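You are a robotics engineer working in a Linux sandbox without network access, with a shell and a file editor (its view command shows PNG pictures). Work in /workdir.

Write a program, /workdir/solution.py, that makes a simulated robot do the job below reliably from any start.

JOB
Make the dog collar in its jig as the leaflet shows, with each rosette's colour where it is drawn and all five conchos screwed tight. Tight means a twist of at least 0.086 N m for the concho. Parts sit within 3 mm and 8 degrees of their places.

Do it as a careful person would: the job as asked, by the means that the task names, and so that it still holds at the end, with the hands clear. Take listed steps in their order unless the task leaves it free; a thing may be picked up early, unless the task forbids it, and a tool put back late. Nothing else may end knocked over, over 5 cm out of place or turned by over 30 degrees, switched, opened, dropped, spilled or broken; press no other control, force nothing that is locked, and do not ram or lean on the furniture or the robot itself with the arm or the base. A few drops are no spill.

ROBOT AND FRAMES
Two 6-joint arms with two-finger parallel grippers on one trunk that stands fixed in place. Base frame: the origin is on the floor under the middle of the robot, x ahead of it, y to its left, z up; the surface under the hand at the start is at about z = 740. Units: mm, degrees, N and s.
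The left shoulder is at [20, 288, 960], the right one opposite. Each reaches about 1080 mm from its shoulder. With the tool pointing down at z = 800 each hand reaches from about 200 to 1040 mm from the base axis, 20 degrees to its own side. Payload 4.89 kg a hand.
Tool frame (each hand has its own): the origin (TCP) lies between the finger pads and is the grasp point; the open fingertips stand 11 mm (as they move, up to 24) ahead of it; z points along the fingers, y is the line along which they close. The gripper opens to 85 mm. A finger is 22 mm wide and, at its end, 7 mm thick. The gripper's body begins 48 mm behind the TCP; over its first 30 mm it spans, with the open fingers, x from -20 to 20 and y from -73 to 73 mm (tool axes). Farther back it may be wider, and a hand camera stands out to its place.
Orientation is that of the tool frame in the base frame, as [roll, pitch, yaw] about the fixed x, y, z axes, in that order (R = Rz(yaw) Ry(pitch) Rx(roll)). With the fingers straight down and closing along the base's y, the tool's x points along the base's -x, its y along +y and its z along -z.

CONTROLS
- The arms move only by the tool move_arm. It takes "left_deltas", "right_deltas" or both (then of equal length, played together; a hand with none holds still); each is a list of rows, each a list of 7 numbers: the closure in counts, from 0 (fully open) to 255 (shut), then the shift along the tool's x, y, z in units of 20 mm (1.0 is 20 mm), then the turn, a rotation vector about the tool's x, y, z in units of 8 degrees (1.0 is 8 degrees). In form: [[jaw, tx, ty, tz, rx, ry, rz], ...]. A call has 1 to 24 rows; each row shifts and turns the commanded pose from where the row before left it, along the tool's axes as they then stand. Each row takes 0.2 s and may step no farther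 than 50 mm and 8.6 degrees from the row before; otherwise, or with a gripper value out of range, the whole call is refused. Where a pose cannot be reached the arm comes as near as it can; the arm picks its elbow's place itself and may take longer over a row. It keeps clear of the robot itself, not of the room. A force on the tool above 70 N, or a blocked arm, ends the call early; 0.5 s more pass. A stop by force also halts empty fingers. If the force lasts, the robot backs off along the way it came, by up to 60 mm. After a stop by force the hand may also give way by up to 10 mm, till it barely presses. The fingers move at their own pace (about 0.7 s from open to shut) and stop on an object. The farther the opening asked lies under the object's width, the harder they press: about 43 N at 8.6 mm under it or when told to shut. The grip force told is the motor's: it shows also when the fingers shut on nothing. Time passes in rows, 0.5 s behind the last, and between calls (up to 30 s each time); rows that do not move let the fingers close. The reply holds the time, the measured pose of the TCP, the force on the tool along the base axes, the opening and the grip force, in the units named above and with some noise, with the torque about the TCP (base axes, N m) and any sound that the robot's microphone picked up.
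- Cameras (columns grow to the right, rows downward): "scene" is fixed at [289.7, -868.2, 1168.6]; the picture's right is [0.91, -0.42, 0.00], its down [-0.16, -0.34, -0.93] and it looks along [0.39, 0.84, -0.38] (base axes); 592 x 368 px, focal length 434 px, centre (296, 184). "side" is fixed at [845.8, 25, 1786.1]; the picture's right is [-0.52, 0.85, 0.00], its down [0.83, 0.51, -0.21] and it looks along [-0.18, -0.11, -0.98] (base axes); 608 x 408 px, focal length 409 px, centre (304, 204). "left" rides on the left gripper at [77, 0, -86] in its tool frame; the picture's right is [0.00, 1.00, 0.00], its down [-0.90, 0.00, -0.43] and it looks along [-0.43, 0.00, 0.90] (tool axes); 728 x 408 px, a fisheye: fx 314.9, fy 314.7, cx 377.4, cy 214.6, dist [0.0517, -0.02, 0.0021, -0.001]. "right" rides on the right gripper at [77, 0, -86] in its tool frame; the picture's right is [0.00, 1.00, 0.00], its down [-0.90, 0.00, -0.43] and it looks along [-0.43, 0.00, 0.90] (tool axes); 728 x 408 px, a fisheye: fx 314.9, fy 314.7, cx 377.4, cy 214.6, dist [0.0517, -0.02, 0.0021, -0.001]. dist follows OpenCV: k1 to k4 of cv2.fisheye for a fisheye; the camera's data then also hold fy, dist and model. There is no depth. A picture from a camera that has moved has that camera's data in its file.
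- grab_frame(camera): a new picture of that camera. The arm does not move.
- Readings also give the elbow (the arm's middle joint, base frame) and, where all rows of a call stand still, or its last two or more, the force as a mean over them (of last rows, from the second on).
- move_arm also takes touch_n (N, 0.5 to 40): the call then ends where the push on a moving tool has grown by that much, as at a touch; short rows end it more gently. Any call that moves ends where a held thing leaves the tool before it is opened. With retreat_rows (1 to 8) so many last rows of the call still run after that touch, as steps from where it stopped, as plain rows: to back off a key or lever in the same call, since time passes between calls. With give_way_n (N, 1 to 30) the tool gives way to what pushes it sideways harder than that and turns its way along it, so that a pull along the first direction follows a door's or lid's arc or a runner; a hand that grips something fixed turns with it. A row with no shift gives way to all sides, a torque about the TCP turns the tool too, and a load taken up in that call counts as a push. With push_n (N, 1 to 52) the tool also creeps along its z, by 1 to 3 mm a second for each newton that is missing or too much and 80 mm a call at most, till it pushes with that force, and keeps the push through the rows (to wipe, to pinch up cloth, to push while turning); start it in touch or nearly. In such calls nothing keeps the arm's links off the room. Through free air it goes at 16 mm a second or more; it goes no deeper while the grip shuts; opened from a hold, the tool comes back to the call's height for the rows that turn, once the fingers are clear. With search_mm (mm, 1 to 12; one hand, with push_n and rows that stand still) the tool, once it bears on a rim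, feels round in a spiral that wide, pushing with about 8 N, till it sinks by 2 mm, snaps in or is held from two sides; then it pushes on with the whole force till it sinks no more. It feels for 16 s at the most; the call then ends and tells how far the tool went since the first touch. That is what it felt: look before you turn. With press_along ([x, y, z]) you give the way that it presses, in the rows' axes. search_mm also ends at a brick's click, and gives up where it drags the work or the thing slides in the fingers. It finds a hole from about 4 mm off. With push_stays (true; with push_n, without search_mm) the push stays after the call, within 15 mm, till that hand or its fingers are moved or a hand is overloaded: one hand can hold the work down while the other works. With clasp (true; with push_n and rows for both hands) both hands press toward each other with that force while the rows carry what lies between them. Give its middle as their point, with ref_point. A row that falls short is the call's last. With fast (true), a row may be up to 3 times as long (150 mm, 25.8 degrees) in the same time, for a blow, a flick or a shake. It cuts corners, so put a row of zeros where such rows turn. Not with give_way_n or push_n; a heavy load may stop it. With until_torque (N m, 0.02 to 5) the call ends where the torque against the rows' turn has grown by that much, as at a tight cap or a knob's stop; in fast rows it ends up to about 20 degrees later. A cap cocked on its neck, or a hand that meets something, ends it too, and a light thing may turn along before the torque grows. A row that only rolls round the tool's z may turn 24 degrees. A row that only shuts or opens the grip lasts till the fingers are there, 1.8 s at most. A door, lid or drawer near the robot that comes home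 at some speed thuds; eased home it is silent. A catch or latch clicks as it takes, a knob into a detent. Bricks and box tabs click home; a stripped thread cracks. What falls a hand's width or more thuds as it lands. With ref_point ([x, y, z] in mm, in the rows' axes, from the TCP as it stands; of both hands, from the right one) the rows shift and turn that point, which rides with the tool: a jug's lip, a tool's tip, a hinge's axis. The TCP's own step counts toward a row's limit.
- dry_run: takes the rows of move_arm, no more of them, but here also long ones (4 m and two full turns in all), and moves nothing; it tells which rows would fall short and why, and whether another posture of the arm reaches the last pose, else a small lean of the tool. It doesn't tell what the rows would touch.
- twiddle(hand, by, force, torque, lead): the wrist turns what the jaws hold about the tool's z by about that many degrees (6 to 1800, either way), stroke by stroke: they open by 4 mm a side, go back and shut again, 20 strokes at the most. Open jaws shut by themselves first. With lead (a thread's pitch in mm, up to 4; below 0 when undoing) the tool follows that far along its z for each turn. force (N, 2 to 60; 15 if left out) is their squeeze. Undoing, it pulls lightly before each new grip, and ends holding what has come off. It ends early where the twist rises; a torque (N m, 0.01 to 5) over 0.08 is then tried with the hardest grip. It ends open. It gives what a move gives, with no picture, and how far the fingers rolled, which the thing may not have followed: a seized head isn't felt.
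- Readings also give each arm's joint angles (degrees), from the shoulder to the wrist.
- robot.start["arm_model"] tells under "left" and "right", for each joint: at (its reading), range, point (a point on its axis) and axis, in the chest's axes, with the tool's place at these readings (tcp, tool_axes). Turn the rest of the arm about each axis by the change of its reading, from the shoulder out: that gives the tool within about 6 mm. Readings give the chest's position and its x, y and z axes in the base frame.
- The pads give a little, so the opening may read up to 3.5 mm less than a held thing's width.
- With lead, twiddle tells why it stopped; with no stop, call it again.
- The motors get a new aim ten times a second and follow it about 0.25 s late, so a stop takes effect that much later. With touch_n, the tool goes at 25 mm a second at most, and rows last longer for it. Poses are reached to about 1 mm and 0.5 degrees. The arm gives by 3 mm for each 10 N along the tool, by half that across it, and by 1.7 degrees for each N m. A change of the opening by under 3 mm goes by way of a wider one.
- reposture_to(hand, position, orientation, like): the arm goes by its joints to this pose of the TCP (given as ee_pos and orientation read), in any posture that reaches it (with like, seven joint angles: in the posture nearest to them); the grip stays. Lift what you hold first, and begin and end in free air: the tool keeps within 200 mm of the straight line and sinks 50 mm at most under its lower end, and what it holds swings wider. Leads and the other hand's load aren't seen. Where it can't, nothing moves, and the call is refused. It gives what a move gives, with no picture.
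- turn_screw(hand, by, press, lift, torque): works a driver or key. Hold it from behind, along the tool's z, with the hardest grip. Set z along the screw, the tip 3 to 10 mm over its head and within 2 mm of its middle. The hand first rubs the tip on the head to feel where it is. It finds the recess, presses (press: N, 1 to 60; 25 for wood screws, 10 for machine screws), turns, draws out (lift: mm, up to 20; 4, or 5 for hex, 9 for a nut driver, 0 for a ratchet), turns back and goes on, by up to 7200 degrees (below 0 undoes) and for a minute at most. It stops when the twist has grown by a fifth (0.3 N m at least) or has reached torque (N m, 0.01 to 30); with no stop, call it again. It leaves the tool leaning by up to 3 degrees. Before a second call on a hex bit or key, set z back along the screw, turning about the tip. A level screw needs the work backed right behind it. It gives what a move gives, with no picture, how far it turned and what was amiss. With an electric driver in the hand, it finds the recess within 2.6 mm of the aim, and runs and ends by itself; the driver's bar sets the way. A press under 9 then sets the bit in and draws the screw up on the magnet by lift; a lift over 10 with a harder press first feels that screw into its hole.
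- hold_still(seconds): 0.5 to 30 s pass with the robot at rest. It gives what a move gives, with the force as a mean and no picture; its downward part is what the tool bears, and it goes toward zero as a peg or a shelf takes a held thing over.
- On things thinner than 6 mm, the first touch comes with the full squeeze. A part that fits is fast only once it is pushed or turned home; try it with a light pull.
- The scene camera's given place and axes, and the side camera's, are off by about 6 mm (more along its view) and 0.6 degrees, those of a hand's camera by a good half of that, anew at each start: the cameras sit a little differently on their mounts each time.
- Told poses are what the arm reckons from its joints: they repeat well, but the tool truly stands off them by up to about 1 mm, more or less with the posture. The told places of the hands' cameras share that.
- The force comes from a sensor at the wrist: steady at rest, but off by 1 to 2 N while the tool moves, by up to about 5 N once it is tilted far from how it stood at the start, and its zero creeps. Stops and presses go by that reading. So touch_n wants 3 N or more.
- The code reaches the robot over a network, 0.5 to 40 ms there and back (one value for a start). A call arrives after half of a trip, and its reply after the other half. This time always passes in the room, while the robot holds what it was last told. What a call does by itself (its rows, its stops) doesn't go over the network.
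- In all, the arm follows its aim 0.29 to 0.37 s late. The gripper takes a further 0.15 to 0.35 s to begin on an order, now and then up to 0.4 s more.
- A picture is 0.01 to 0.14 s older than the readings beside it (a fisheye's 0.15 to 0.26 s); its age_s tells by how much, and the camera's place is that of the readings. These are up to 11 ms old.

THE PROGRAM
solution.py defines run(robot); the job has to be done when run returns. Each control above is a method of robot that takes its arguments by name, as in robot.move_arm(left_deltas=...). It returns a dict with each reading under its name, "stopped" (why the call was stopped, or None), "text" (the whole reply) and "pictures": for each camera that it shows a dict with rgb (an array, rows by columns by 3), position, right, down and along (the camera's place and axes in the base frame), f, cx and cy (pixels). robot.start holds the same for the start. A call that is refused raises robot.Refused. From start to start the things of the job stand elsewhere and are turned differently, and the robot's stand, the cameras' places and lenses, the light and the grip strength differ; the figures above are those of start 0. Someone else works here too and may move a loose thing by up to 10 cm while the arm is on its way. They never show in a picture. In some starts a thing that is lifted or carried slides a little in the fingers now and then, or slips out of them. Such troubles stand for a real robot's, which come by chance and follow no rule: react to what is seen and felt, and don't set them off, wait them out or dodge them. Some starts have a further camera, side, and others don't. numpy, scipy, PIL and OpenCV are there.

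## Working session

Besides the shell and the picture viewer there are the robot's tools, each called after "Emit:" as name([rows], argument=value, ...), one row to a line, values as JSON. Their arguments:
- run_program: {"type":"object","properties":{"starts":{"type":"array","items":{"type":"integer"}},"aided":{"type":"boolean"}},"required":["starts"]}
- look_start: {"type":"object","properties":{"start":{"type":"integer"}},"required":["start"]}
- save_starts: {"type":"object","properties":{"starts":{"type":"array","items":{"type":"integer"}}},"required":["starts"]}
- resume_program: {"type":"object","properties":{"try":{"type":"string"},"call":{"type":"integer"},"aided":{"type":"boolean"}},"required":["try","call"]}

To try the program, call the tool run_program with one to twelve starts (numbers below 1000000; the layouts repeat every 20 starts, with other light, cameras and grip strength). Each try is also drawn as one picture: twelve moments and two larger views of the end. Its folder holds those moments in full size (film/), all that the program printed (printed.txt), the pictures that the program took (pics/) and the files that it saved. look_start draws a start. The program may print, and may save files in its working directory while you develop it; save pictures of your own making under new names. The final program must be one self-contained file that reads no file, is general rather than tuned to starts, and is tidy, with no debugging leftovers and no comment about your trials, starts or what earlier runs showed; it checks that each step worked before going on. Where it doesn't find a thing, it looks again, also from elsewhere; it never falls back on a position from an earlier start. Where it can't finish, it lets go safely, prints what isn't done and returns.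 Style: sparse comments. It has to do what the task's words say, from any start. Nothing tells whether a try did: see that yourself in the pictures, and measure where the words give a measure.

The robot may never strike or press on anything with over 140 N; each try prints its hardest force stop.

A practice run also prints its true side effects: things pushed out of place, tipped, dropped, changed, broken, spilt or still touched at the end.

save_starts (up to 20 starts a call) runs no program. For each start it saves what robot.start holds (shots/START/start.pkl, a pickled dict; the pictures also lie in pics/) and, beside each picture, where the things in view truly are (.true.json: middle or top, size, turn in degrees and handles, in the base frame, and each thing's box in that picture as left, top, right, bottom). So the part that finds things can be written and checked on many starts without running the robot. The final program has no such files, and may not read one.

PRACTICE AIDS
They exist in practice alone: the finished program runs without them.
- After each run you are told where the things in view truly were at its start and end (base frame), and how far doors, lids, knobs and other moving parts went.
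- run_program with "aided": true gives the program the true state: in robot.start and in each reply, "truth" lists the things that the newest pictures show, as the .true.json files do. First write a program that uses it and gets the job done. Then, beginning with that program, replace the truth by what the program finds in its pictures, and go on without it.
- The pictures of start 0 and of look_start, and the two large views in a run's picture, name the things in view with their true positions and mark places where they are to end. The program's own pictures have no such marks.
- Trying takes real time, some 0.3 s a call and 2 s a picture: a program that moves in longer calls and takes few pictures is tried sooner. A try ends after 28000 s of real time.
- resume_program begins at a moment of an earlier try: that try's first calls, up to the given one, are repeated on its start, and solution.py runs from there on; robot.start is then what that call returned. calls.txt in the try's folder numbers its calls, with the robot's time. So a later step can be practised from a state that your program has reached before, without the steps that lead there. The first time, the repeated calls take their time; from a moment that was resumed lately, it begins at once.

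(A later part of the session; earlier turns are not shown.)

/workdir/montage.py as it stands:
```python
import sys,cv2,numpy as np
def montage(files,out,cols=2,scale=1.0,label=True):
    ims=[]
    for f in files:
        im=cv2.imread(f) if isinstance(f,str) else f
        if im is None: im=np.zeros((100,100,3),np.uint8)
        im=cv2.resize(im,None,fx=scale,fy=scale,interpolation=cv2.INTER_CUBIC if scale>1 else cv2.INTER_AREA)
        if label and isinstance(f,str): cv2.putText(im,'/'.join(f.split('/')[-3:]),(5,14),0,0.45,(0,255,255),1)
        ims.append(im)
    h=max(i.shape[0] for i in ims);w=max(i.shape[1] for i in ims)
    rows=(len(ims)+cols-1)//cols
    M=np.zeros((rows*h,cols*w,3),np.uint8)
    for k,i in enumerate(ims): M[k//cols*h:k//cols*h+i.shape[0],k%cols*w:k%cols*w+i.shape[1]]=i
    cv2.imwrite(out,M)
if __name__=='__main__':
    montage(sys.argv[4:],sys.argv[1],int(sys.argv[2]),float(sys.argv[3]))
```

View /workdir/v/a.png

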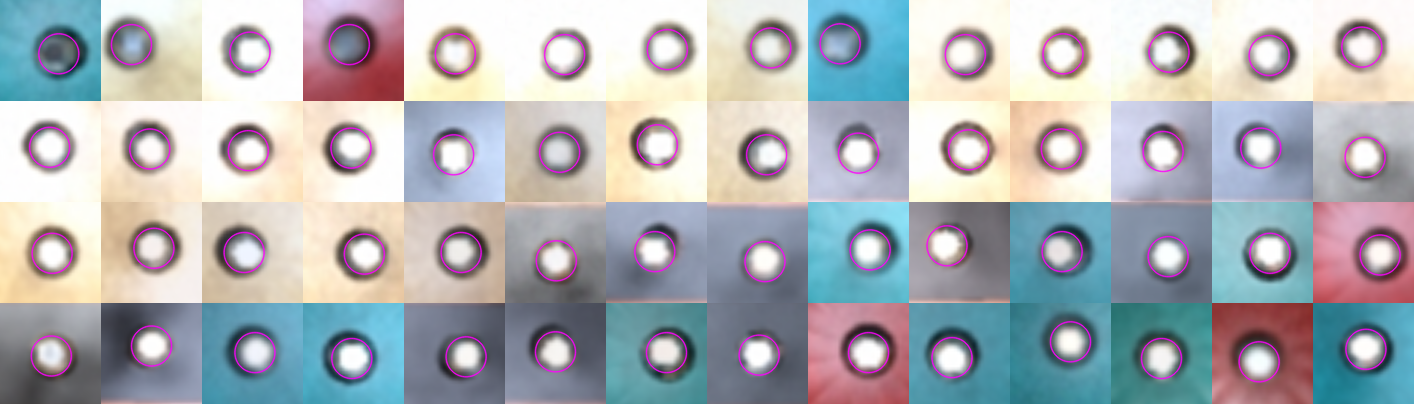

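```bash
cd /workdir && ls && wc -l src/p1.py th.py base.py body.py && cat src/p1.py
```

```text
base.py
body.py
cal1.py
cam.py
chk.py
lg.py
m1.py
montage.py
pics
runs
shots
solution.py
src
st.py
start0
t1.py
th.py
v
  472 src/p1.py
   36 th.py
  150 base.py
  119 body.py
  777 total
"""Assemble the concho dog collar in its jig, with the two hand cameras and touch.

Places are in mm in the bench frame, which each arm measures for itself: the origin is on
the board under the middle post, x points away from the robot, y runs along the posts.
"""
import math
from collections import namedtuple

import cv2
import numpy as np
from scipy.optimize import least_squares
from scipy.spatial.transform import Rotation as Rot

UP = np.array([0.0, 0.0, 1.0])
TABLE = 740.0
CAMERA_ARM = 77.0

# The board, the jig and the parts.
BOARD_X, BOARD_Y, MAT_Z = (-70.0, 180.0), 370.0, -12.0
JIG_X, JIG_Y, JIG_Z = 28.0, 215.0, 16.0
POSTS, POST_TOP = (-112.0, -56.0, 0.0, 56.0, 112.0), 33.2
REST_Z, HOLE_Z = 10.0, 12.7
STONE_Z, RIM_Z, THREAD_Z = 8.6, 3.0, 30.4
HUES = {"cream": -56, "teal": 181, "red": -4, "orange": -40, "green": 207}

Part = namedtuple("Part", "name width thick seat length", defaults=[None])
FACE = Part("face strap", 28.0, 3.5, 15.8, 290.0)
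INLAY = Part("inlay strip", 15.0, 2.0, 19.3, 276.0)
LARGE = Part("large rosette", 40.0, 3.5, 21.3)
SMALL = Part("small rosette", 30.0, 3.0, 24.8)
CONCHO = Part("concho", 22.0, 9.5, 27.8)

# The leaflet's colours, post by post.
PATTERN = {LARGE: ("cream", "teal", "cream", "teal", "cream"),
           SMALL: ("teal", "red", "red", "red", "teal")}

Spot = namedtuple("Spot", "at width contrast slim lie")
Pose = namedtuple("Pose", "at turn")


class Trouble(Exception):
    """A step did not work out."""


def about(axis, degrees):
    return Rot.from_euler(axis, degrees, degrees=True)


def down(yaw=0.0, lean=0.0):
    """Fingers down. At yaw 0 the camera is on the robot's side; a positive lean lowers it."""
    return about("z", yaw) * about("y", 180.0 - lean)


def heading(turn):
    x, y, _ = turn.apply([0, 1, 0])
    return math.degrees(math.atan2(-x, y))


def tilt(turn):
    return math.degrees(math.acos(np.clip(turn.apply(UP)[2], -1, 1)))


def wrap(angle, period):
    return (angle + period / 2) % period - period / 2


def apart(a, b):
    return math.hypot(a[0] - b[0], a[1] - b[1])


def raised(point, z):
    return np.array([point[0], point[1], z], float)


def fingertip(opening):
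    """How far the fingertips stand ahead of the TCP."""
    return 24.0 + 57.15 * (math.sqrt(1 - (opening / 114.3 - 0.1028) ** 2) - 0.9947)


def on_board(points, margin=0.0):
    x, y = points[..., 0], points[..., 1]
    return (x > BOARD_X[0] - margin) & (x < BOARD_X[1] + margin) & (abs(y) < BOARD_Y + margin)


def on_jig(points, margin=0.0):
    return (abs(points[..., 0]) < JIG_X + margin) & (abs(points[..., 1]) < JIG_Y + margin)


def ground(point):
    return JIG_Z if on_jig(point) else 0.0 if on_board(point) else MAT_Z


def span(half, step):
    return np.arange(-round(half / step), round(half / step) + 1) * step


def circle(count):
    angles = np.arange(count) * 2 * np.pi / count
    return np.column_stack([np.cos(angles), np.sin(angles), np.zeros(count)])


# ---------------------------------------------------------------- pictures

class Patch:
    """What a view shows at a grid of points: log lightness and, as a complex number, colour."""

    def __init__(self, view, points):
        self.points = points
        u, v = np.moveaxis(view.pixels(points).astype(np.float32), -1, 0)
        rgb = cv2.remap(view.rgb, u, v, cv2.INTER_CUBIC).clip(0, 255)
        logs = np.log(rgb + 10)
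        self.light = logs.mean(-1)
        self.chroma = logs[..., 0] - logs[..., 1] + 1j * (logs[..., 2] - logs[..., 1]) - view.grey
        self.seen = (cv2.remap(view.lit, u, v, cv2.INTER_NEAREST) > 0) & ~view.hidden(points)

    def tint(self, colour):
        turned = self.chroma * np.exp(-1j * math.radians(HUES[colour]))
        return (turned.real - 2 * abs(turned.imag)).clip(0).astype(np.float32)

    def paint(self, colour):
        """Tint on a linear scale, where blur does not shift an edge."""
        return self.tint(colour) * np.exp(self.light)

    def blackness(self):
        return (-self.light - abs(self.chroma)).astype(np.float32)


class View:
    """A fisheye picture together with the pose of the hand that took it."""

    def __init__(self, picture, arm):
        self.rgb = cv2.GaussianBlur(picture["rgb"].astype(np.float32), (0, 0), 0.6)
        lit = (cv2.blur(self.rgb.max(-1), (5, 5)) > 9).astype(np.uint8)
        self.lit = cv2.erode(lit, np.ones((9, 9), np.uint8), borderValue=0)
        self.focal = np.array([picture["f"], picture["fy"]])
        self.middle = np.array([picture["cx"], picture["cy"]])
        self.dist = [*picture["dist"][::-1], 1.0]
        axes = Rot.from_matrix(np.column_stack([picture[k] for k in ("right", "down", "along")]))
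        self.told = arm.on_bench(np.array(picture["position"]) + arm.camera_shift, axes)
        self.tool, self.opening = arm.pose, arm.opening
        self.mount(arm.camera_error)
        self.grey = 0
        board = self.plan([np.mean(BOARD_X), 0, 0], (120, 360), 6)
        bare = board.seen & ~on_jig(board.points, 15) & (abs(board.chroma) < 0.3)
        if bare.sum() > 50:
            self.grey = complex(np.median(board.chroma.real[bare]), np.median(board.chroma.imag[bare]))

    def mount(self, error):
        self.eye = self.told.at + self.told.turn.apply(error[:3])
        self.axes = (self.told.turn * Rot.from_rotvec(error[3:], degrees=True)).as_matrix()

    def pixels(self, points):
        local = (points - self.eye) @ self.axes
        radial = np.hypot(local[..., 0], local[..., 1]) + 1e-9
        angle = np.arctan2(radial, local[..., 2]).clip(0, 1.7)
        scale = angle * np.polyval(self.dist, angle ** 2) / radial
        return local[..., :2] * scale[..., None] * self.focal + self.middle

    def hidden(self, points):
        """Whether the gripper stands between the camera and the points."""
        axes = self.tool.turn.as_matrix()
        eye = (self.eye - self.tool.at) @ axes
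        rays = (points - self.eye) @ axes
        hidden = np.zeros(points.shape[:-1], bool)
        for face in (12.0, -12.0):
            share = (face - eye[0]) / np.minimum(rays[..., 0], -1e-6)
            y, z = abs(eye[1] + share * rays[..., 1]), eye[2] + share * rays[..., 2]
            beside = y - self.opening / 2
            finger = (beside > -0.5) & (z < fingertip(self.opening) + 3) & ((beside < 22) | (z < -15))
            hidden |= (share < 1) & (finger | (z < -45))
        return hidden

    def plan(self, centre, half, step, turn=None):
        """A rectified patch round a point; rows run along x, columns along y."""
        half_x, half_y = np.broadcast_to(half, 2)
        ex, ey, _ = np.eye(3) if turn is None else turn.as_matrix().T
        return Patch(self, centre + span(half_x, step)[:, None, None] * ex
                     + span(half_y, step)[:, None] * ey)

    def onto(self, points, centre, normal=UP):
        """Slide points along their lines of sight onto a plane."""
        rays = points - self.eye
        return self.eye + rays * (((centre - self.eye) @ normal) / (rays @ normal))[..., None]


def ring_mean(image, step, inner, outer, sector=None):
    x, y = np.meshgrid(span(outer, step), span(outer, step))
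    kernel = (np.hypot(x, y) >= inner) & (np.hypot(x, y) <= outer)
    if sector is not None:
        kernel &= abs(wrap(np.degrees(np.arctan2(y, x)) - sector, 360)) <= 22.5
    kernel = kernel.astype(np.float32) / kernel.sum()
    return cv2.filter2D(image.astype(np.float32), -1, kernel, borderType=cv2.BORDER_REPLICATE)


def peak(patch, score, allowed=True):
    index = np.unravel_index(np.where(allowed, score, -np.inf).argmax(), score.shape)
    return patch.points[index], float(score[index])


def peaks(patch, score, least, gap):
    found = []
    score = np.where(patch.seen, score, -np.inf)
    while score.max() > least:
        found.append(peak(patch, score))
        score[np.linalg.norm(patch.points - found[-1][0], axis=-1) < gap] = -np.inf
    return found


def find_spot(view, guess, radius, feature, search, turn=None):
    """The round patch of a feature near a guess, with its size and shape, or None."""
    step = radius / 12
    patch = view.plan(guess, search + 2 * radius, step, turn)
    image = feature(patch)
    score = ring_mean(image, step, 0, 0.8 * radius) - ring_mean(image, step, 1.3 * radius, 1.9 * radius)
    at, _ = peak(patch, score, np.linalg.norm(patch.points - guess, axis=-1) <= search)
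    for _ in range(3):
        patch = view.plan(at, 2 * radius, step, turn)
        image = feature(patch)
        reach = np.linalg.norm(patch.points - at, axis=-1) / radius
        inside, outside = np.median(image[reach < 0.4]), np.median(image[abs(reach - 1.6) < 0.3])
        if inside <= outside or patch.seen[reach < 1].mean() < 0.9:
            return None
        share = (image - outside) / (inside - outside)
        weight = (3 * share - 1).clip(0, 1) * (reach < 1.5)
        at = np.average(patch.points, axis=(0, 1), weights=weight[..., None] * np.ones(3))
    if (share[abs(reach - 1.7) < 0.2] > 0.6).mean() > 0.15:
        return None
    spread, axes = np.linalg.eigh(np.cov(patch.points.reshape(-1, 3).T, aweights=weight.ravel()))
    return Spot(at, 2 * step * math.sqrt(weight.sum() / np.pi), float(inside - outside),
                math.sqrt(spread[1] / spread[2]), math.degrees(math.atan2(-axes[0, 2], axes[1, 2])))


def crossing(views, points):
    """The point nearest to the lines of sight through the points."""
    rays = [(p - v.eye) / np.linalg.norm(p - v.eye) for v, p in zip(views, points)]
    across = [np.eye(3) - np.outer(ray, ray) for ray in rays]
    return np.linalg.solve(sum(across), sum(m @ v.eye for m, v in zip(across, views)))


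def steepest(profiles, places):
    """Where each profile falls fastest, and how fast."""
    slopes = -np.gradient(cv2.GaussianBlur(profiles.astype(np.float32), (9, 1), 1.5), axis=1)
    best = slopes.argmax(1)
    return places[best], slopes[np.arange(len(best)), best]


# ---------------------------------------------------------------- strips and posts

def leather(part):
    return Patch.blackness if part is not FACE else lambda patch: patch.tint("orange")


def find_bar(view, centre, half, feature, width, length, least):
    """The best straight bar of a feature in a level square, or None."""
    step, best = 2.0, (least, None)
    patch = view.plan(centre, half + length / 2, step)
    image, seen = feature(patch), patch.seen.astype(np.float32)
    middle = (len(image) - 1) / 2
    side, piece = round((width / 2 + 5) / step), round(length / 6 / step)
    for yaw in range(-90, 90, 2):
        warp = cv2.getRotationMatrix2D((middle, middle), -yaw, 1)
        turned, clear = (cv2.warpAffine(a, warp, image.shape) for a in (image, seen))
        core = cv2.blur(turned, (piece, round(0.6 * width / step)))
        flank = cv2.blur(turned, (piece, 2))
        edge = core - np.maximum(np.roll(flank, side, 0), np.roll(flank, -side, 0))
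        edge[cv2.blur(clear, (piece, 2 * side)) < 0.9] = 0
        pieces = np.sort([np.roll(edge, round(k * piece), 1) for k in np.arange(-2.5, 3)], axis=0)
        score = (pieces[1] + pieces.clip(None, 3 * least).mean(0)) / 2
        row, column = np.unravel_index(score.argmax(), score.shape)
        if score[row, column] > best[0]:
            turn = about("z", yaw)
            at = centre + turn.apply([(row - middle) * step, (column - middle) * step, 0])
            best = (score[row, column], Pose(at, turn))
    return best[1]


def fit_strip(view, part, pose):
    """Fit a strip's edges and ends; its apparent length gives its height. None if it is not there."""
    at, turn = pose
    feature = leather(part)
    for reach in (22.0, 5.0):
        patch = view.plan(at, (part.width / 2 + 6, part.length / 2 + reach), 0.25, turn)
        image = feature(patch)
        across, along = span(part.width / 2 + 6, 0.25), span(part.length / 2 + reach, 0.25)
        stations = np.linspace(-0.42, 0.42, 15) * part.length
        profiles = np.array([image[:, abs(along - s) < 5].mean(1) for s in stations])
        outer = across > part.width / 2 - 5
        plus, fall = steepest(profiles[:, outer], across[outer])
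        minus, rise = steepest(profiles[:, ::-1][:, outer], across[outer])
        line = least_squares(lambda p: np.polyval(p, stations) - (plus - minus) / 2, [0, 0],
                             loss="cauchy", f_scale=0.3)
        spine = image[abs(across) < 0.3 * part.width].mean(0)
        outer = along > part.length / 2 - reach
        ends, _ = steepest(np.array([spine[outer], spine[::-1][outer]]), along[outer])
        at = at + turn.apply([line.x[1], (ends[0] - ends[1]) / 2, 0])
        turn = turn * about("z", -math.degrees(line.x[0]))
        at = view.eye + (at - view.eye) * part.length / ends.sum()
    straight = (abs(line.fun) < 0.6) & (abs(plus + minus - part.width) < 2.5) & (np.minimum(fall, rise) > 0.004)
    return Pose(at, turn) if straight.mean() > 0.6 else None


def find_hole(view, part, guess, search, turn=None):
    """A hole in a strip. Those of the inlay are seen against the face strap."""
    feature = (lambda patch: -patch.paint("orange")) if part is FACE else lambda patch: patch.paint("orange")
    spot = find_spot(view, guess, 2.7, feature, search, turn)
    return spot.at if spot and 3.3 < spot.width < 7.5 and spot.contrast > 6 else None


def fit_held_strip(view, part, pose):
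    """The pose of a strip in the hand, from the holes that the camera sees."""
    for search in (9.0, 3.0):
        holes = {y: find_hole(view, part, pose.at + pose.turn.apply([0, y, 0]), search, pose.turn)
                 for y in POSTS}
        holes = {y: at for y, at in holes.items() if at is not None}
        if len(holes) < 2:
            return None
        seen, layout = np.array(list(holes.values())), np.outer(list(holes), [0, 1, 0])

        def moved(p):
            return Pose(pose.at + p[:3], pose.turn * about("zx", p[3:]))

        def misfit(p, stiffness):
            at, turn = moved(p)
            gaps = view.onto(seen, at, turn.apply(UP)) - at - turn.apply(layout)
            return np.r_[gaps.ravel(), stiffness * p[2], stiffness * p[4]]

        fit = least_squares(misfit, np.zeros(5), args=(1.0,))
        if abs(fit.fun[:-2]).max() > 0.5:
            fit = least_squares(misfit, fit.x, args=(0.02,))
        pose = moved(fit.x)
    return pose if abs(fit.fun[:-2]).max() < 1 else None


def post_score(patch, step):
    shine = np.exp(patch.light)
    return (ring_mean(shine, step, 0, 1.7) - ring_mean(shine, step, 2.3, 3.0)) / np.median(shine)


def find_post(view, guess, search=3.5):
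    """The bright top of a post that is seen from above, or None."""
    patch = view.plan(guess, search + 3, 0.1)
    at, score = peak(patch, post_score(patch, 0.1), np.linalg.norm(patch.points - guess, axis=-1) <= search)
    return at if score > 0.1 else None


def find_post_row(view, guess):
    """The middle of the five posts."""
    patch = view.plan(guess, (14, 180), 0.5)
    score = post_score(patch, 0.5).clip(None, 0.5)
    score = cv2.dilate(score, np.ones((5, 13), np.uint8)) + score
    comb = sum(np.roll(score, round(y / 0.5), 1) for y in POSTS)
    return peak(patch, comb, abs(patch.points[..., 1] - guess[1]) < 50)[0]


# ---------------------------------------------------------------- rosettes

def spot_rosettes(view, part, colour):
    patch = view.plan(raised(view.eye, REST_Z) + [60, 0, 0], (170, 240), 1.0)
    mask, radius = patch.tint(colour) > 0.15, part.width / 2
    score = ring_mean(mask, 1, 0.6 * radius, 0.85 * radius) - ring_mean(mask, 1, 1.15 * radius, 1.4 * radius)
    score = np.minimum(score, ring_mean(mask, 1, 0.3 * radius, 0.6 * radius))
    return [(at, score) for at, score in peaks(patch, score, 0.45, radius) if at[0] < BOARD_X[1] + 70]


def fit_rosette(views, part, colour, pose, stiffness=0.0):
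    """Fit a rosette's scalloped outline; the result has a petal on its x axis. None if it is not there."""
    spokes, radius = circle(96), 0.474 * part.width
    at, turn = pose
    for reach in (7.0, 3.5, 2.5):
        radii, edges = radius + span(reach, 0.15), []
        for view in views:
            patch = Patch(view, at + turn.apply(spokes)[:, None] * radii[:, None])
            found, _ = steepest(patch.paint(colour), radii)
            beyond, tint = radii - found[:, None], patch.tint(colour)
            inner = (tint * (beyond < -0.5)).sum(1) / (beyond < -0.5).sum(1).clip(1)
            outer = (tint * (beyond > 0.5)).sum(1) / (beyond > 0.5).sum(1).clip(1)
            good = (inner > 0.12) & (outer < 0.6 * inner) & (patch.seen | (abs(beyond) > 1)).all(1)
            edges.append((at + turn.apply(spokes) * found[:, None])[good])
        if min(map(len, edges)) < 25:
            return None

        def moved(p):
            return Pose(pose.at + p[:3], pose.turn * about("xy", p[3:5]))

        def misfit(p):
            centre, axes = moved(p)
            gaps = [stiffness * p[2:3], (0.02 + stiffness / 3) * p[3:5]]
            for view, points in zip(views, edges):
                flat = axes.inv().apply(view.onto(points, centre, axes.apply(UP)) - centre)
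                sight = axes.inv().apply(centre - view.eye)
                angle, reached = np.arctan2(flat[:, 1], flat[:, 0]), np.hypot(flat[:, 0], flat[:, 1])
                wall = 0.2 * part.thick * abs(flat @ sight / reached / sight[2])
                gaps.append(reached - radius - wall - p[5] * np.cos(12 * angle) - p[6] * np.sin(12 * angle))
            return np.concatenate(gaps)

        fit = least_squares(misfit, np.zeros(7), loss="soft_l1", f_scale=0.3)
        at, turn = moved(fit.x)
    if (abs(fit.fun) < 0.8).mean() < 0.7 or math.hypot(*fit.x[5:]) < 0.008 * part.width:
        return None
    return Pose(at, turn * about("z", math.degrees(math.atan2(fit.x[6], fit.x[5])) / 12))


def rosette_on_post(view, part, colour, post):
    rings = circle(24)[:, None] * np.array([0.2, 0.28, 0.36])[:, None] * part.width
    patch = Patch(view, raised(post, part.seat + part.thick) + rings)
    if colour == "cream":
        return ((patch.tint(colour) > 0.05) | (patch.light > 5.4)).mean() > 0.85
    return (patch.tint(colour) > 0.12).mean() > 0.85


# ---------------------------------------------------------------- conchos

def find_stone(view, guess, search):
    spot = find_spot(view, guess, 4.3, lambda patch: patch.tint("teal"), search)
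    return spot if spot and 3 < spot.width < 11.5 and spot.contrast > 0.1 else None


def rim_score(patch, step):
    """How well a grey disc of a concho's size stands out at each point."""
    layers = (patch.light, 2 * patch.chroma.real, 2 * patch.chroma.imag)
    gradients = [np.gradient(cv2.GaussianBlur(a.astype(np.float32), (0, 0), 0.5 / step), step) for a in layers]
    sectors = []
    for sector in range(0, 360, 45):
        sin, cos = math.sin(math.radians(sector)), math.cos(math.radians(sector))
        edge = np.sqrt(sum((sin * rows + cos * columns) ** 2 for rows, columns in gradients))
        sectors.append(ring_mean(edge, step, 10.0, 11.5, sector) - ring_mean(edge, step, 14.0, 16.0, sector))
    colourful = ring_mean(abs(patch.chroma), step, 6, 9)
    return np.sort(sectors, axis=0)[1:5].mean(0) * ((0.2 - colourful) / 0.1).clip(0, 1)


def spot_conchos(view):
    """Likely conchos with a score each; those that show their stone score over 1."""
    patch = view.plan(raised(view.eye, 0) + [55, 0, 0], (135, 190), 0.75)
    teal = patch.tint("teal")
    stones = ring_mean(teal, 0.75, 0, 3) - 2 * ring_mean(teal, 0.75, 7, 11)
    found = [(at, 1 + score) for at, score in peaks(patch, stones, 0.08, 15)]
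    found += [(at, score) for at, score in peaks(patch, rim_score(patch, 0.75), 0.015, 15)
              if all(apart(at, stone) > 15 for stone, _ in found)]
    real = []
    for at, score in found:
        around = Patch(view, at + circle(32)[:, None] * np.array([16.0, 20.0, 24.0])[:, None])
        floor = (around.tint("green") > 0.1) | on_board(around.points, 8)
        if floor.mean() > 0.6 and around.seen.mean() > 0.7:
            real.append((view.onto(at, raised(at, ground(at) + STONE_Z)), score))
    return real


def find_rim(view, guess, search):
    patch = view.plan(guess, search + 16, 0.3)
    at, score = peak(patch, rim_score(patch, 0.3), np.linalg.norm(patch.points - guess, axis=-1) <= search)
    return at if score > 0.03 else None


def free_grips(view, at, floor, width, yaws, shifts):
    """The (yaw, shift along the tool's x) pairs, those with most room for the fingers first."""
    step, radius = 0.5, width / 2
    patch = view.plan(raised(at, floor + 6), radius + 28, step)
    outside = np.linalg.norm(patch.points - raised(at, floor + 6), axis=-1) > radius + 2
    coloured = (abs(patch.chroma) > 0.2) & (patch.tint("green") < 0.05)
    things = (coloured | (patch.light > np.median(patch.light) + 0.4)) & outside & patch.seen
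    things = cv2.morphologyEx(things.astype(np.uint8), cv2.MORPH_OPEN, np.ones((5, 5), np.uint8)) > 0
    things |= (on_board(patch.points) & (floor < -4)) | (on_jig(patch.points) & (floor < JIG_Z - 4))
    room = step * (cv2.distanceTransform((~things).astype(np.uint8), cv2.DIST_L2, 5).clip(0, 10)
                   - cv2.distanceTransform(things.astype(np.uint8), cv2.DIST_L2, 5).clip(0, 20))
    fingers = np.array([[x, sign * (radius + y), 0] for x in span(11, 2.75) for y in (1, 6, 11) for sign in (-1, 1)])

    def merit(grip):
        cells = down(grip[0]).apply(fingers + [grip[1], 0, 0]) / step + len(room) // 2
        cells = cells.round().astype(int)
        return room[cells[:, 0], cells[:, 1]].min() - 0.35 * abs(grip[1]) - abs(grip[0]) / 100

    return sorted(((yaw, shift) for yaw in yaws for shift in shifts), key=merit, reverse=True)
```

```bash
cd /workdir && cat th.py && cat t1.py && cat base.py
```

```text
import sys; sys.path.insert(0,'src')
import pickle,functools,numpy as np,cv2
from p1 import *
from montage import montage
np.set_printoptions(precision=2,suppress=True,linewidth=200)
S=(1,3,4,6,7,8,11,12,13,15,16,18); S10=(0,2,4,5,9,10,14,18)
@functools.lru_cache(1)
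def L(s,run=12): return pickle.load(open(f'runs/{run:03d}_start{s}/log.pkl','rb'))
class FA:
    def on_bench(s,p,R): return Pose(p-s.o,R)
def views(s,pred,run=12):
    C,K,log=L(s,run); out=[]
    for side in('left','right'):
        Hh=[e[2] for e in log if e[1]=='cal' and e[0]==side][0]
        es=[e for e in log if e[1]!='cal' and e[0]==side]
        ax=[np.column_stack([e[2][k] for k in('right','down','along')]) for e in es]
        b=np.mean([e[4]-e[2]['position']+Rot.from_quat(e[5]).apply([76.9,0,-85.4]) for e in es],0)*[1,1,0]
        a=FA(); a.o=Hh[2]+b+[-85,0,-12.7]; a.camera_shift=b
        for e in es:
            t=e[1] if isinstance(e[1],tuple) else (e[1],)
            if not (pred(t) if callable(pred) else t[0]==pred): continue
            a.pose=Pose(e[4]-a.o,Rot.from_quat(e[5])); a.opening=e[6]; a.camera_error=e[3]
            v=View(e[2],a); v.side=side; v.tag=t; v.b=b-a.o; o=C+[-85,0,-12]
            v.truth=[(x['name'],np.array(x['centre'])-o,x['yaw'],x['tilt']) for x in e[7]] if len(e)>7 else [('concho',np.array(k[0])-o,k[1],k[2]) for k in K]
            out.append(v)
    return out
def tr(v,name,near): return min([t for t in v.truth if t[0]==name],key=lambda t:np.linalg.norm(t[1]-near),default=None)
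def M(ims,cols,scale=1,out='v/a.png'): montage([np.ascontiguousarray(i[...,::-1]).clip(0,255).astype(np.uint8) for i in ims],out,cols,scale)
def pic(v,at,half,step,mark=(),gain=1):
    p=v.plan(at,half,step); uv=v.pixels(p.points).astype(np.float32); im=(cv2.remap(v.rgb,uv[...,0],uv[...,1],cv2.INTER_CUBIC)*gain).clip(0,255).astype(np.uint8)
    for q,r in mark:
        c=(v.onto(q,at)-p.points[0,0])/step; cv2.circle(im,(int(c[1]*16),int(c[0]*16)),int(r/step*16),(255,0,255),1,cv2.LINE_AA,4)
    return im
def stat(n,a):
    a=np.array(a,float); print(n,len(a),'mean',a.mean(0),'sd',a.std(0),'min',a.min(0),'max',a.max(0))
COL={'l':{2:'cream',0:'cream',-2:'cream',1:'teal',-1:'teal'},'s':{2:'teal',-2:'teal',0:'red',1:'red',-1:'red'}}
from th import *
import time,collections
R=collections.defaultdict(list); ims=[]
for s in S:
  for v in views(s,lambda t:t[0] in('jig','see','side','placed')):
    t=v.tag
    if t[0]=='jig':
        r=find_post_row(v,np.array([5,-25,POST_TOP])); P=[find_post(v,r+[0,y,0]) for y in POSTS]
        R['row'].append(r); 
        if any(p is None for p in P): print(s,'post none',P); continue
        R['posts x'].append([p[0] for p in P]); R['posts y'].append([p[1]-y for p,y in zip(P,POSTS)])
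    elif t[0] in('see','placed') and 'st' in t[1]:
        part=FACE if 'face' in t[1] else INLAY; c=np.array([85 if part is FACE else 145,0,REST_Z+part.thick/2]) if t[0]=='see' else np.array([0,0,part.seat+part.thick/2])
        t0=time.time(); b=find_bar(v,c+[15,20,0],100,leather(part),part.width,part.length,0.06); dt=time.time()-t0
        f=b and fit_strip(v,part,b)
        if not f: print(s,t,'fail',b and b.at); continue
        if s==13 and t[0]=='placed': print(s,t,f.at); continue
        R[t].append([*(f.at-c),heading(f.turn),*(b.at-c)[:2],dt])
    elif t[0]=='side' and len(t)==3:
        g=np.array([0,56*t[2],POST_TOP]); p=find_post(v,g)
        pa=v.plan(g,6.5,.1); sc=post_score(pa,.1).max()
        if p is None: print(s,t,'no post',sc); continue
        R['post '+t[1]].append([*(p-g)[:2],sc]); ims.append((sc,pic(v,g,6,.12,[(p,2.4)])))
for k,a in R.items(): stat(k,a)
ims.sort(key=lambda x:x[0]); M([i for _,i in ims[:28]+ims[28::5]],14)
import math, pickle, os
import numpy as np, cv2
from scipy.optimize import least_squares
from scipy.spatial.transform import Rotation as Rot
np.set_printoptions(precision=2,suppress=True,linewidth=200)
UP=np.array([0,0,1.])
FLIP=Rot.from_matrix(np.diag([-1.,1,-1]))
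def down(yaw=0.0, lean=0.0):
    return Rot.from_euler('z', yaw, degrees=True) * Rot.from_euler('y', -lean, degrees=True) * FLIP
def yaw_of(R):
    y=R.apply([0,1,0]); return math.degrees(math.atan2(-y[0],y[1]))
def counts(mm):
    return float(np.clip(255*(1-mm/85.0),0,255))
def tip(w):
    return 24+57.15*(math.sqrt(1-(w/114.3-0.1028)**2)-0.9947)

class Arm:
    def __init__(s, robot, side):
        s.r=robot; s.side=side; s.jaw=0; s.take(robot.start); s.sync(); s.fix=np.zeros(6)
        if s.opening<84: s.jaw=255 if s.grip>3 else counts(s.opening)
    def sync(s):
        s.cp,s.cR,s.n=s.p.copy(),s.R,1
    def take(s, rep):
        s.rep=rep
        s.p=np.array(rep[s.side+'_ee_pos'],float)
        s.R=Rot.from_euler('xyz',rep[s.side+'_orientation'],degrees=True)
        s.opening=rep[s.side+'_opening']; s.grip=rep[s.side+'_grip_force']
        s.F=np.array(rep[s.side+'_contact_force']); s.T=np.array(rep[s.side+'_ft_torque'])
        return rep
    def path(s, way, step=45., turn=8.,jaw=None,**kw):
        p,R=s.cp,s.cR; rows=[]
        if jaw is not None: s.jaw=jaw
        for q,Q in way:
            q=np.array(q,float)
            rv=(R.inv()*Q).as_rotvec(degrees=True)
            n=max(1,math.ceil(np.linalg.norm(q-p)/step-1e-6),math.ceil(np.linalg.norm(rv)/turn-1e-6))
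            for k in range(n):
                Rk=R*Rot.from_rotvec(rv*k/n,degrees=True)
                rows.append([float(v) for v in [s.jaw,*(Rk.inv().apply((q-p)/n)/20),*(rv/n/8)]])
            p,R=q,Q
        for i in range(0,len(rows),24):
            s.take(s.r.move_arm(**{s.side+'_deltas':rows[i:i+24]},**kw))
            if s.rep['stopped']: s.sync(); return False
        far=np.linalg.norm(p-s.cp)
        s.cp,s.cR=p,R
        if np.linalg.norm(s.p-p)>3 or 'push_n' in kw: s.sync()
        elif far>20:
            s.n=min(s.n+1,4)
            s.cp=s.cp+(s.p-s.cp)/s.n; s.cR=s.cR*Rot.from_rotvec((s.cR.inv()*s.R).as_rotvec()/s.n)
        return True
    def go(s,p=None,R=None,**kw):
        p=s.cp if p is None else np.array(p,float); R=s.cR if R is None else R
        a,b=yaw_of(s.cR),yaw_of(R)
        if abs(a-b)>150: return s.path([((p+s.cp)/2,down((a+b)/2)),(p,R)],**kw)
        return s.path([(p,R)],**kw)
    def wait(s,t=0.5): s.take(s.r.hold_still(seconds=t))
    def err(s,p,R):
        return s.p-p,(s.R*R.inv()).as_rotvec(degrees=True)
    def settle(s,p,R,tol=0.25,rtol=0.15,tries=6):
        p=np.array(p,float)
        for k in range(tries):
            off=np.array([3,3,4.])*[(-1)**k,(-1)**(k//2),1]
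            s.path([(p+off,R*Rot.from_rotvec([1,1,1.5],degrees=True)),(p,R)])
            s.wait()
            e,r=s.err(p,R)
            s.tries=k+1
            if np.hypot(*e[:2])<tol and abs(r[2])<rtol: return True
            s.n=min(s.n+1,3)
            s.cp=s.cp+e/s.n; s.cR=Rot.from_rotvec(r/s.n,degrees=True)*s.cR
        return False
    def look(s,wait=True):
        if wait: s.wait()
        rep=s.r.grab_frame(camera=s.side); s.truth=rep.get("truth",[])
        v=View(rep['pictures'][s.side],s.fix); v.tp,v.tR=s.p,s.R
        return v
    def show(s,tag=''):
        print(tag,s.side,s.p,np.round(s.R.as_euler('xyz',degrees=True),1),'open',s.opening,'grip',s.grip,'F',s.F,'T',s.T,'t',s.rep['clock'],extra(s.rep))
def extra(rep):
    return [l[:260] for l in rep['text'].split('\n') if not l.startswith(('left','right','chest','clock'))]
def hole(v,P,half=9):
    im,G=v.ortho(P,half,0.2)
    r=cv2.GaussianBlur(im[...,0].astype(np.float32),(0,0),1.5)
    k=np.zeros((61,61),np.float32); yy,xx=np.mgrid[-30:31,-30:31]; d=np.hypot(xx,yy)*.2
    k[d<2.5]=-1/(d<2.5).sum(); ring=(d>3.8)&(d<6); k[ring]=1/ring.sum()
    sc=cv2.filter2D(r,-1,k,borderType=cv2.BORDER_REPLICATE)
    i=np.unravel_index(sc.argmax(),sc.shape); P=G[i]
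    for it in range(3):
        im,G=v.ortho(P,6,0.2); r=im[...,0].astype(float)
        out=r[ring]; lo=np.median(r[d<1.5]); hi=np.median(out)
        if hi-lo<50 or np.percentile(out,2)<lo+.55*(hi-lo): return None
        w=np.clip(((hi+lo)/2-r)/(hi-lo)*3+.5,0,1)*(d<4.5)
        P=(G*w[...,None]).sum((0,1))/w.sum()
    return P,2*np.sqrt(w.sum()*.04/np.pi)
def calib(a,C):
    V=[]
    for (dx,dy,dz,yaw,lean) in [(0,0,120,0,0),(0,0,45,90,0),(0,0,45,0,25),(0,0,45,-90,0),(30,0,45,0,-20),(-80,0,45,0,0)]:
        a.go(C+[dx,dy,dz],down(yaw,lean)); V.append(a.look())
    H=np.array([C+[0,y,1.5] for y in(-112,-56,0,56,112)]); fix=np.zeros(6)
    for it in range(2):
        obs=[]
        for i,v in enumerate(V):
            v.set(fix)
            for j in range(5):
                uv=v.px(H[j])
                if not(30<uv[0]<700 and 10<uv[1]<395): continue
                h=hole(v,H[j])
                if h is not None and 4.5<h[1]<7.5: obs.append((i,j,v.px(h[0])))
        def res(x):
            for v in V: v.set(x[:6])
            Hh=x[6:].reshape(5,3)
            return np.concatenate([V[i].px(Hh[j])-uv for i,j,uv in obs])
        sol=least_squares(res,np.r_[fix,H.ravel()],loss='soft_l1',f_scale=0.5)
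        fix=sol.x[:6];H=sol.x[6:].reshape(5,3)
    print('calib',a.side,len(obs),fix,np.sqrt((res(sol.x)**2).mean()),H[2]-C)
    a.fix=fix
    return H
class View:
    def __init__(s,pic,fix=None):
        s.pic=pic; s.rgb=pic['rgb']
        M=np.column_stack([pic['right'],pic['down'],pic['along']])
        s.R0=Rot.from_matrix(M).as_matrix(); s.p0=np.array(pic['position'],float)
        s.f=np.array([pic['f'],pic.get('fy',pic['f'])]); s.c=np.array([pic['cx'],pic['cy']])
        s.k=np.array(pic['dist']) if 'dist' in pic else None
        s.set(np.zeros(6) if fix is None else fix)
    def set(s,fix):
        s.p=s.p0+s.R0@fix[:3]; s.R=s.R0@Rot.from_rotvec(fix[3:],degrees=True).as_matrix(); return s
    def px(s,P):
        q=(np.asarray(P,float)-s.p)@s.R
        r=np.hypot(q[...,0],q[...,1])+1e-9
        if s.k is None: return q[...,:2]/q[...,2:]*s.f+s.c
        t=np.arctan2(r,q[...,2]); t2=t*t
        d=t*(1+t2*(s.k[0]+t2*(s.k[1]+t2*(s.k[2]+t2*s.k[3]))))
        return q[...,:2]*(d/r)[...,None]*s.f+s.c
    def ray(s,uv):
        m=(np.asarray(uv,float)-s.c)/s.f; d=np.linalg.norm(m,axis=-1)+1e-9; t=d.copy()
        for _ in range(8):
            t2=t*t; t=d/(1+t2*(s.k[0]+t2*(s.k[1]+t2*(s.k[2]+t2*s.k[3]))))
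        q=np.concatenate([m*(np.sin(t)/d)[...,None],np.cos(t)[...,None]],-1)
        return q@s.R.T
    def on(s,uv,z):
        d=s.ray(uv); return s.p+d*((z-s.p[2])/d[...,2])[...,None]
    def ortho(s,c,half,res,ex=(0,-1,0),ey=(-1,0,0),img=None):
        hx,hy=(half,half) if np.isscalar(half) else half
        u=np.arange(-round(hx/res),round(hx/res)+1)*res; v=np.arange(-round(hy/res),round(hy/res)+1)*res
        P=np.asarray(c,float)+u[None,:,None]*np.array(ex,float)+v[:,None,None]*np.array(ey,float)
        m=s.px(P).astype(np.float32)
        return cv2.remap(s.rgb if img is None else img,m[...,0],m[...,1],cv2.INTER_CUBIC),P
def truth(a,name,near=None):
    L=[(t['centre'],t['yaw'],t['tilt']) for t in getattr(a,'truth',None) or a.rep.get('truth',[]) if t['name']==name]
    return L if near is None or not L else min(L,key=lambda t:np.linalg.norm(np.array(t[0])-near))
```

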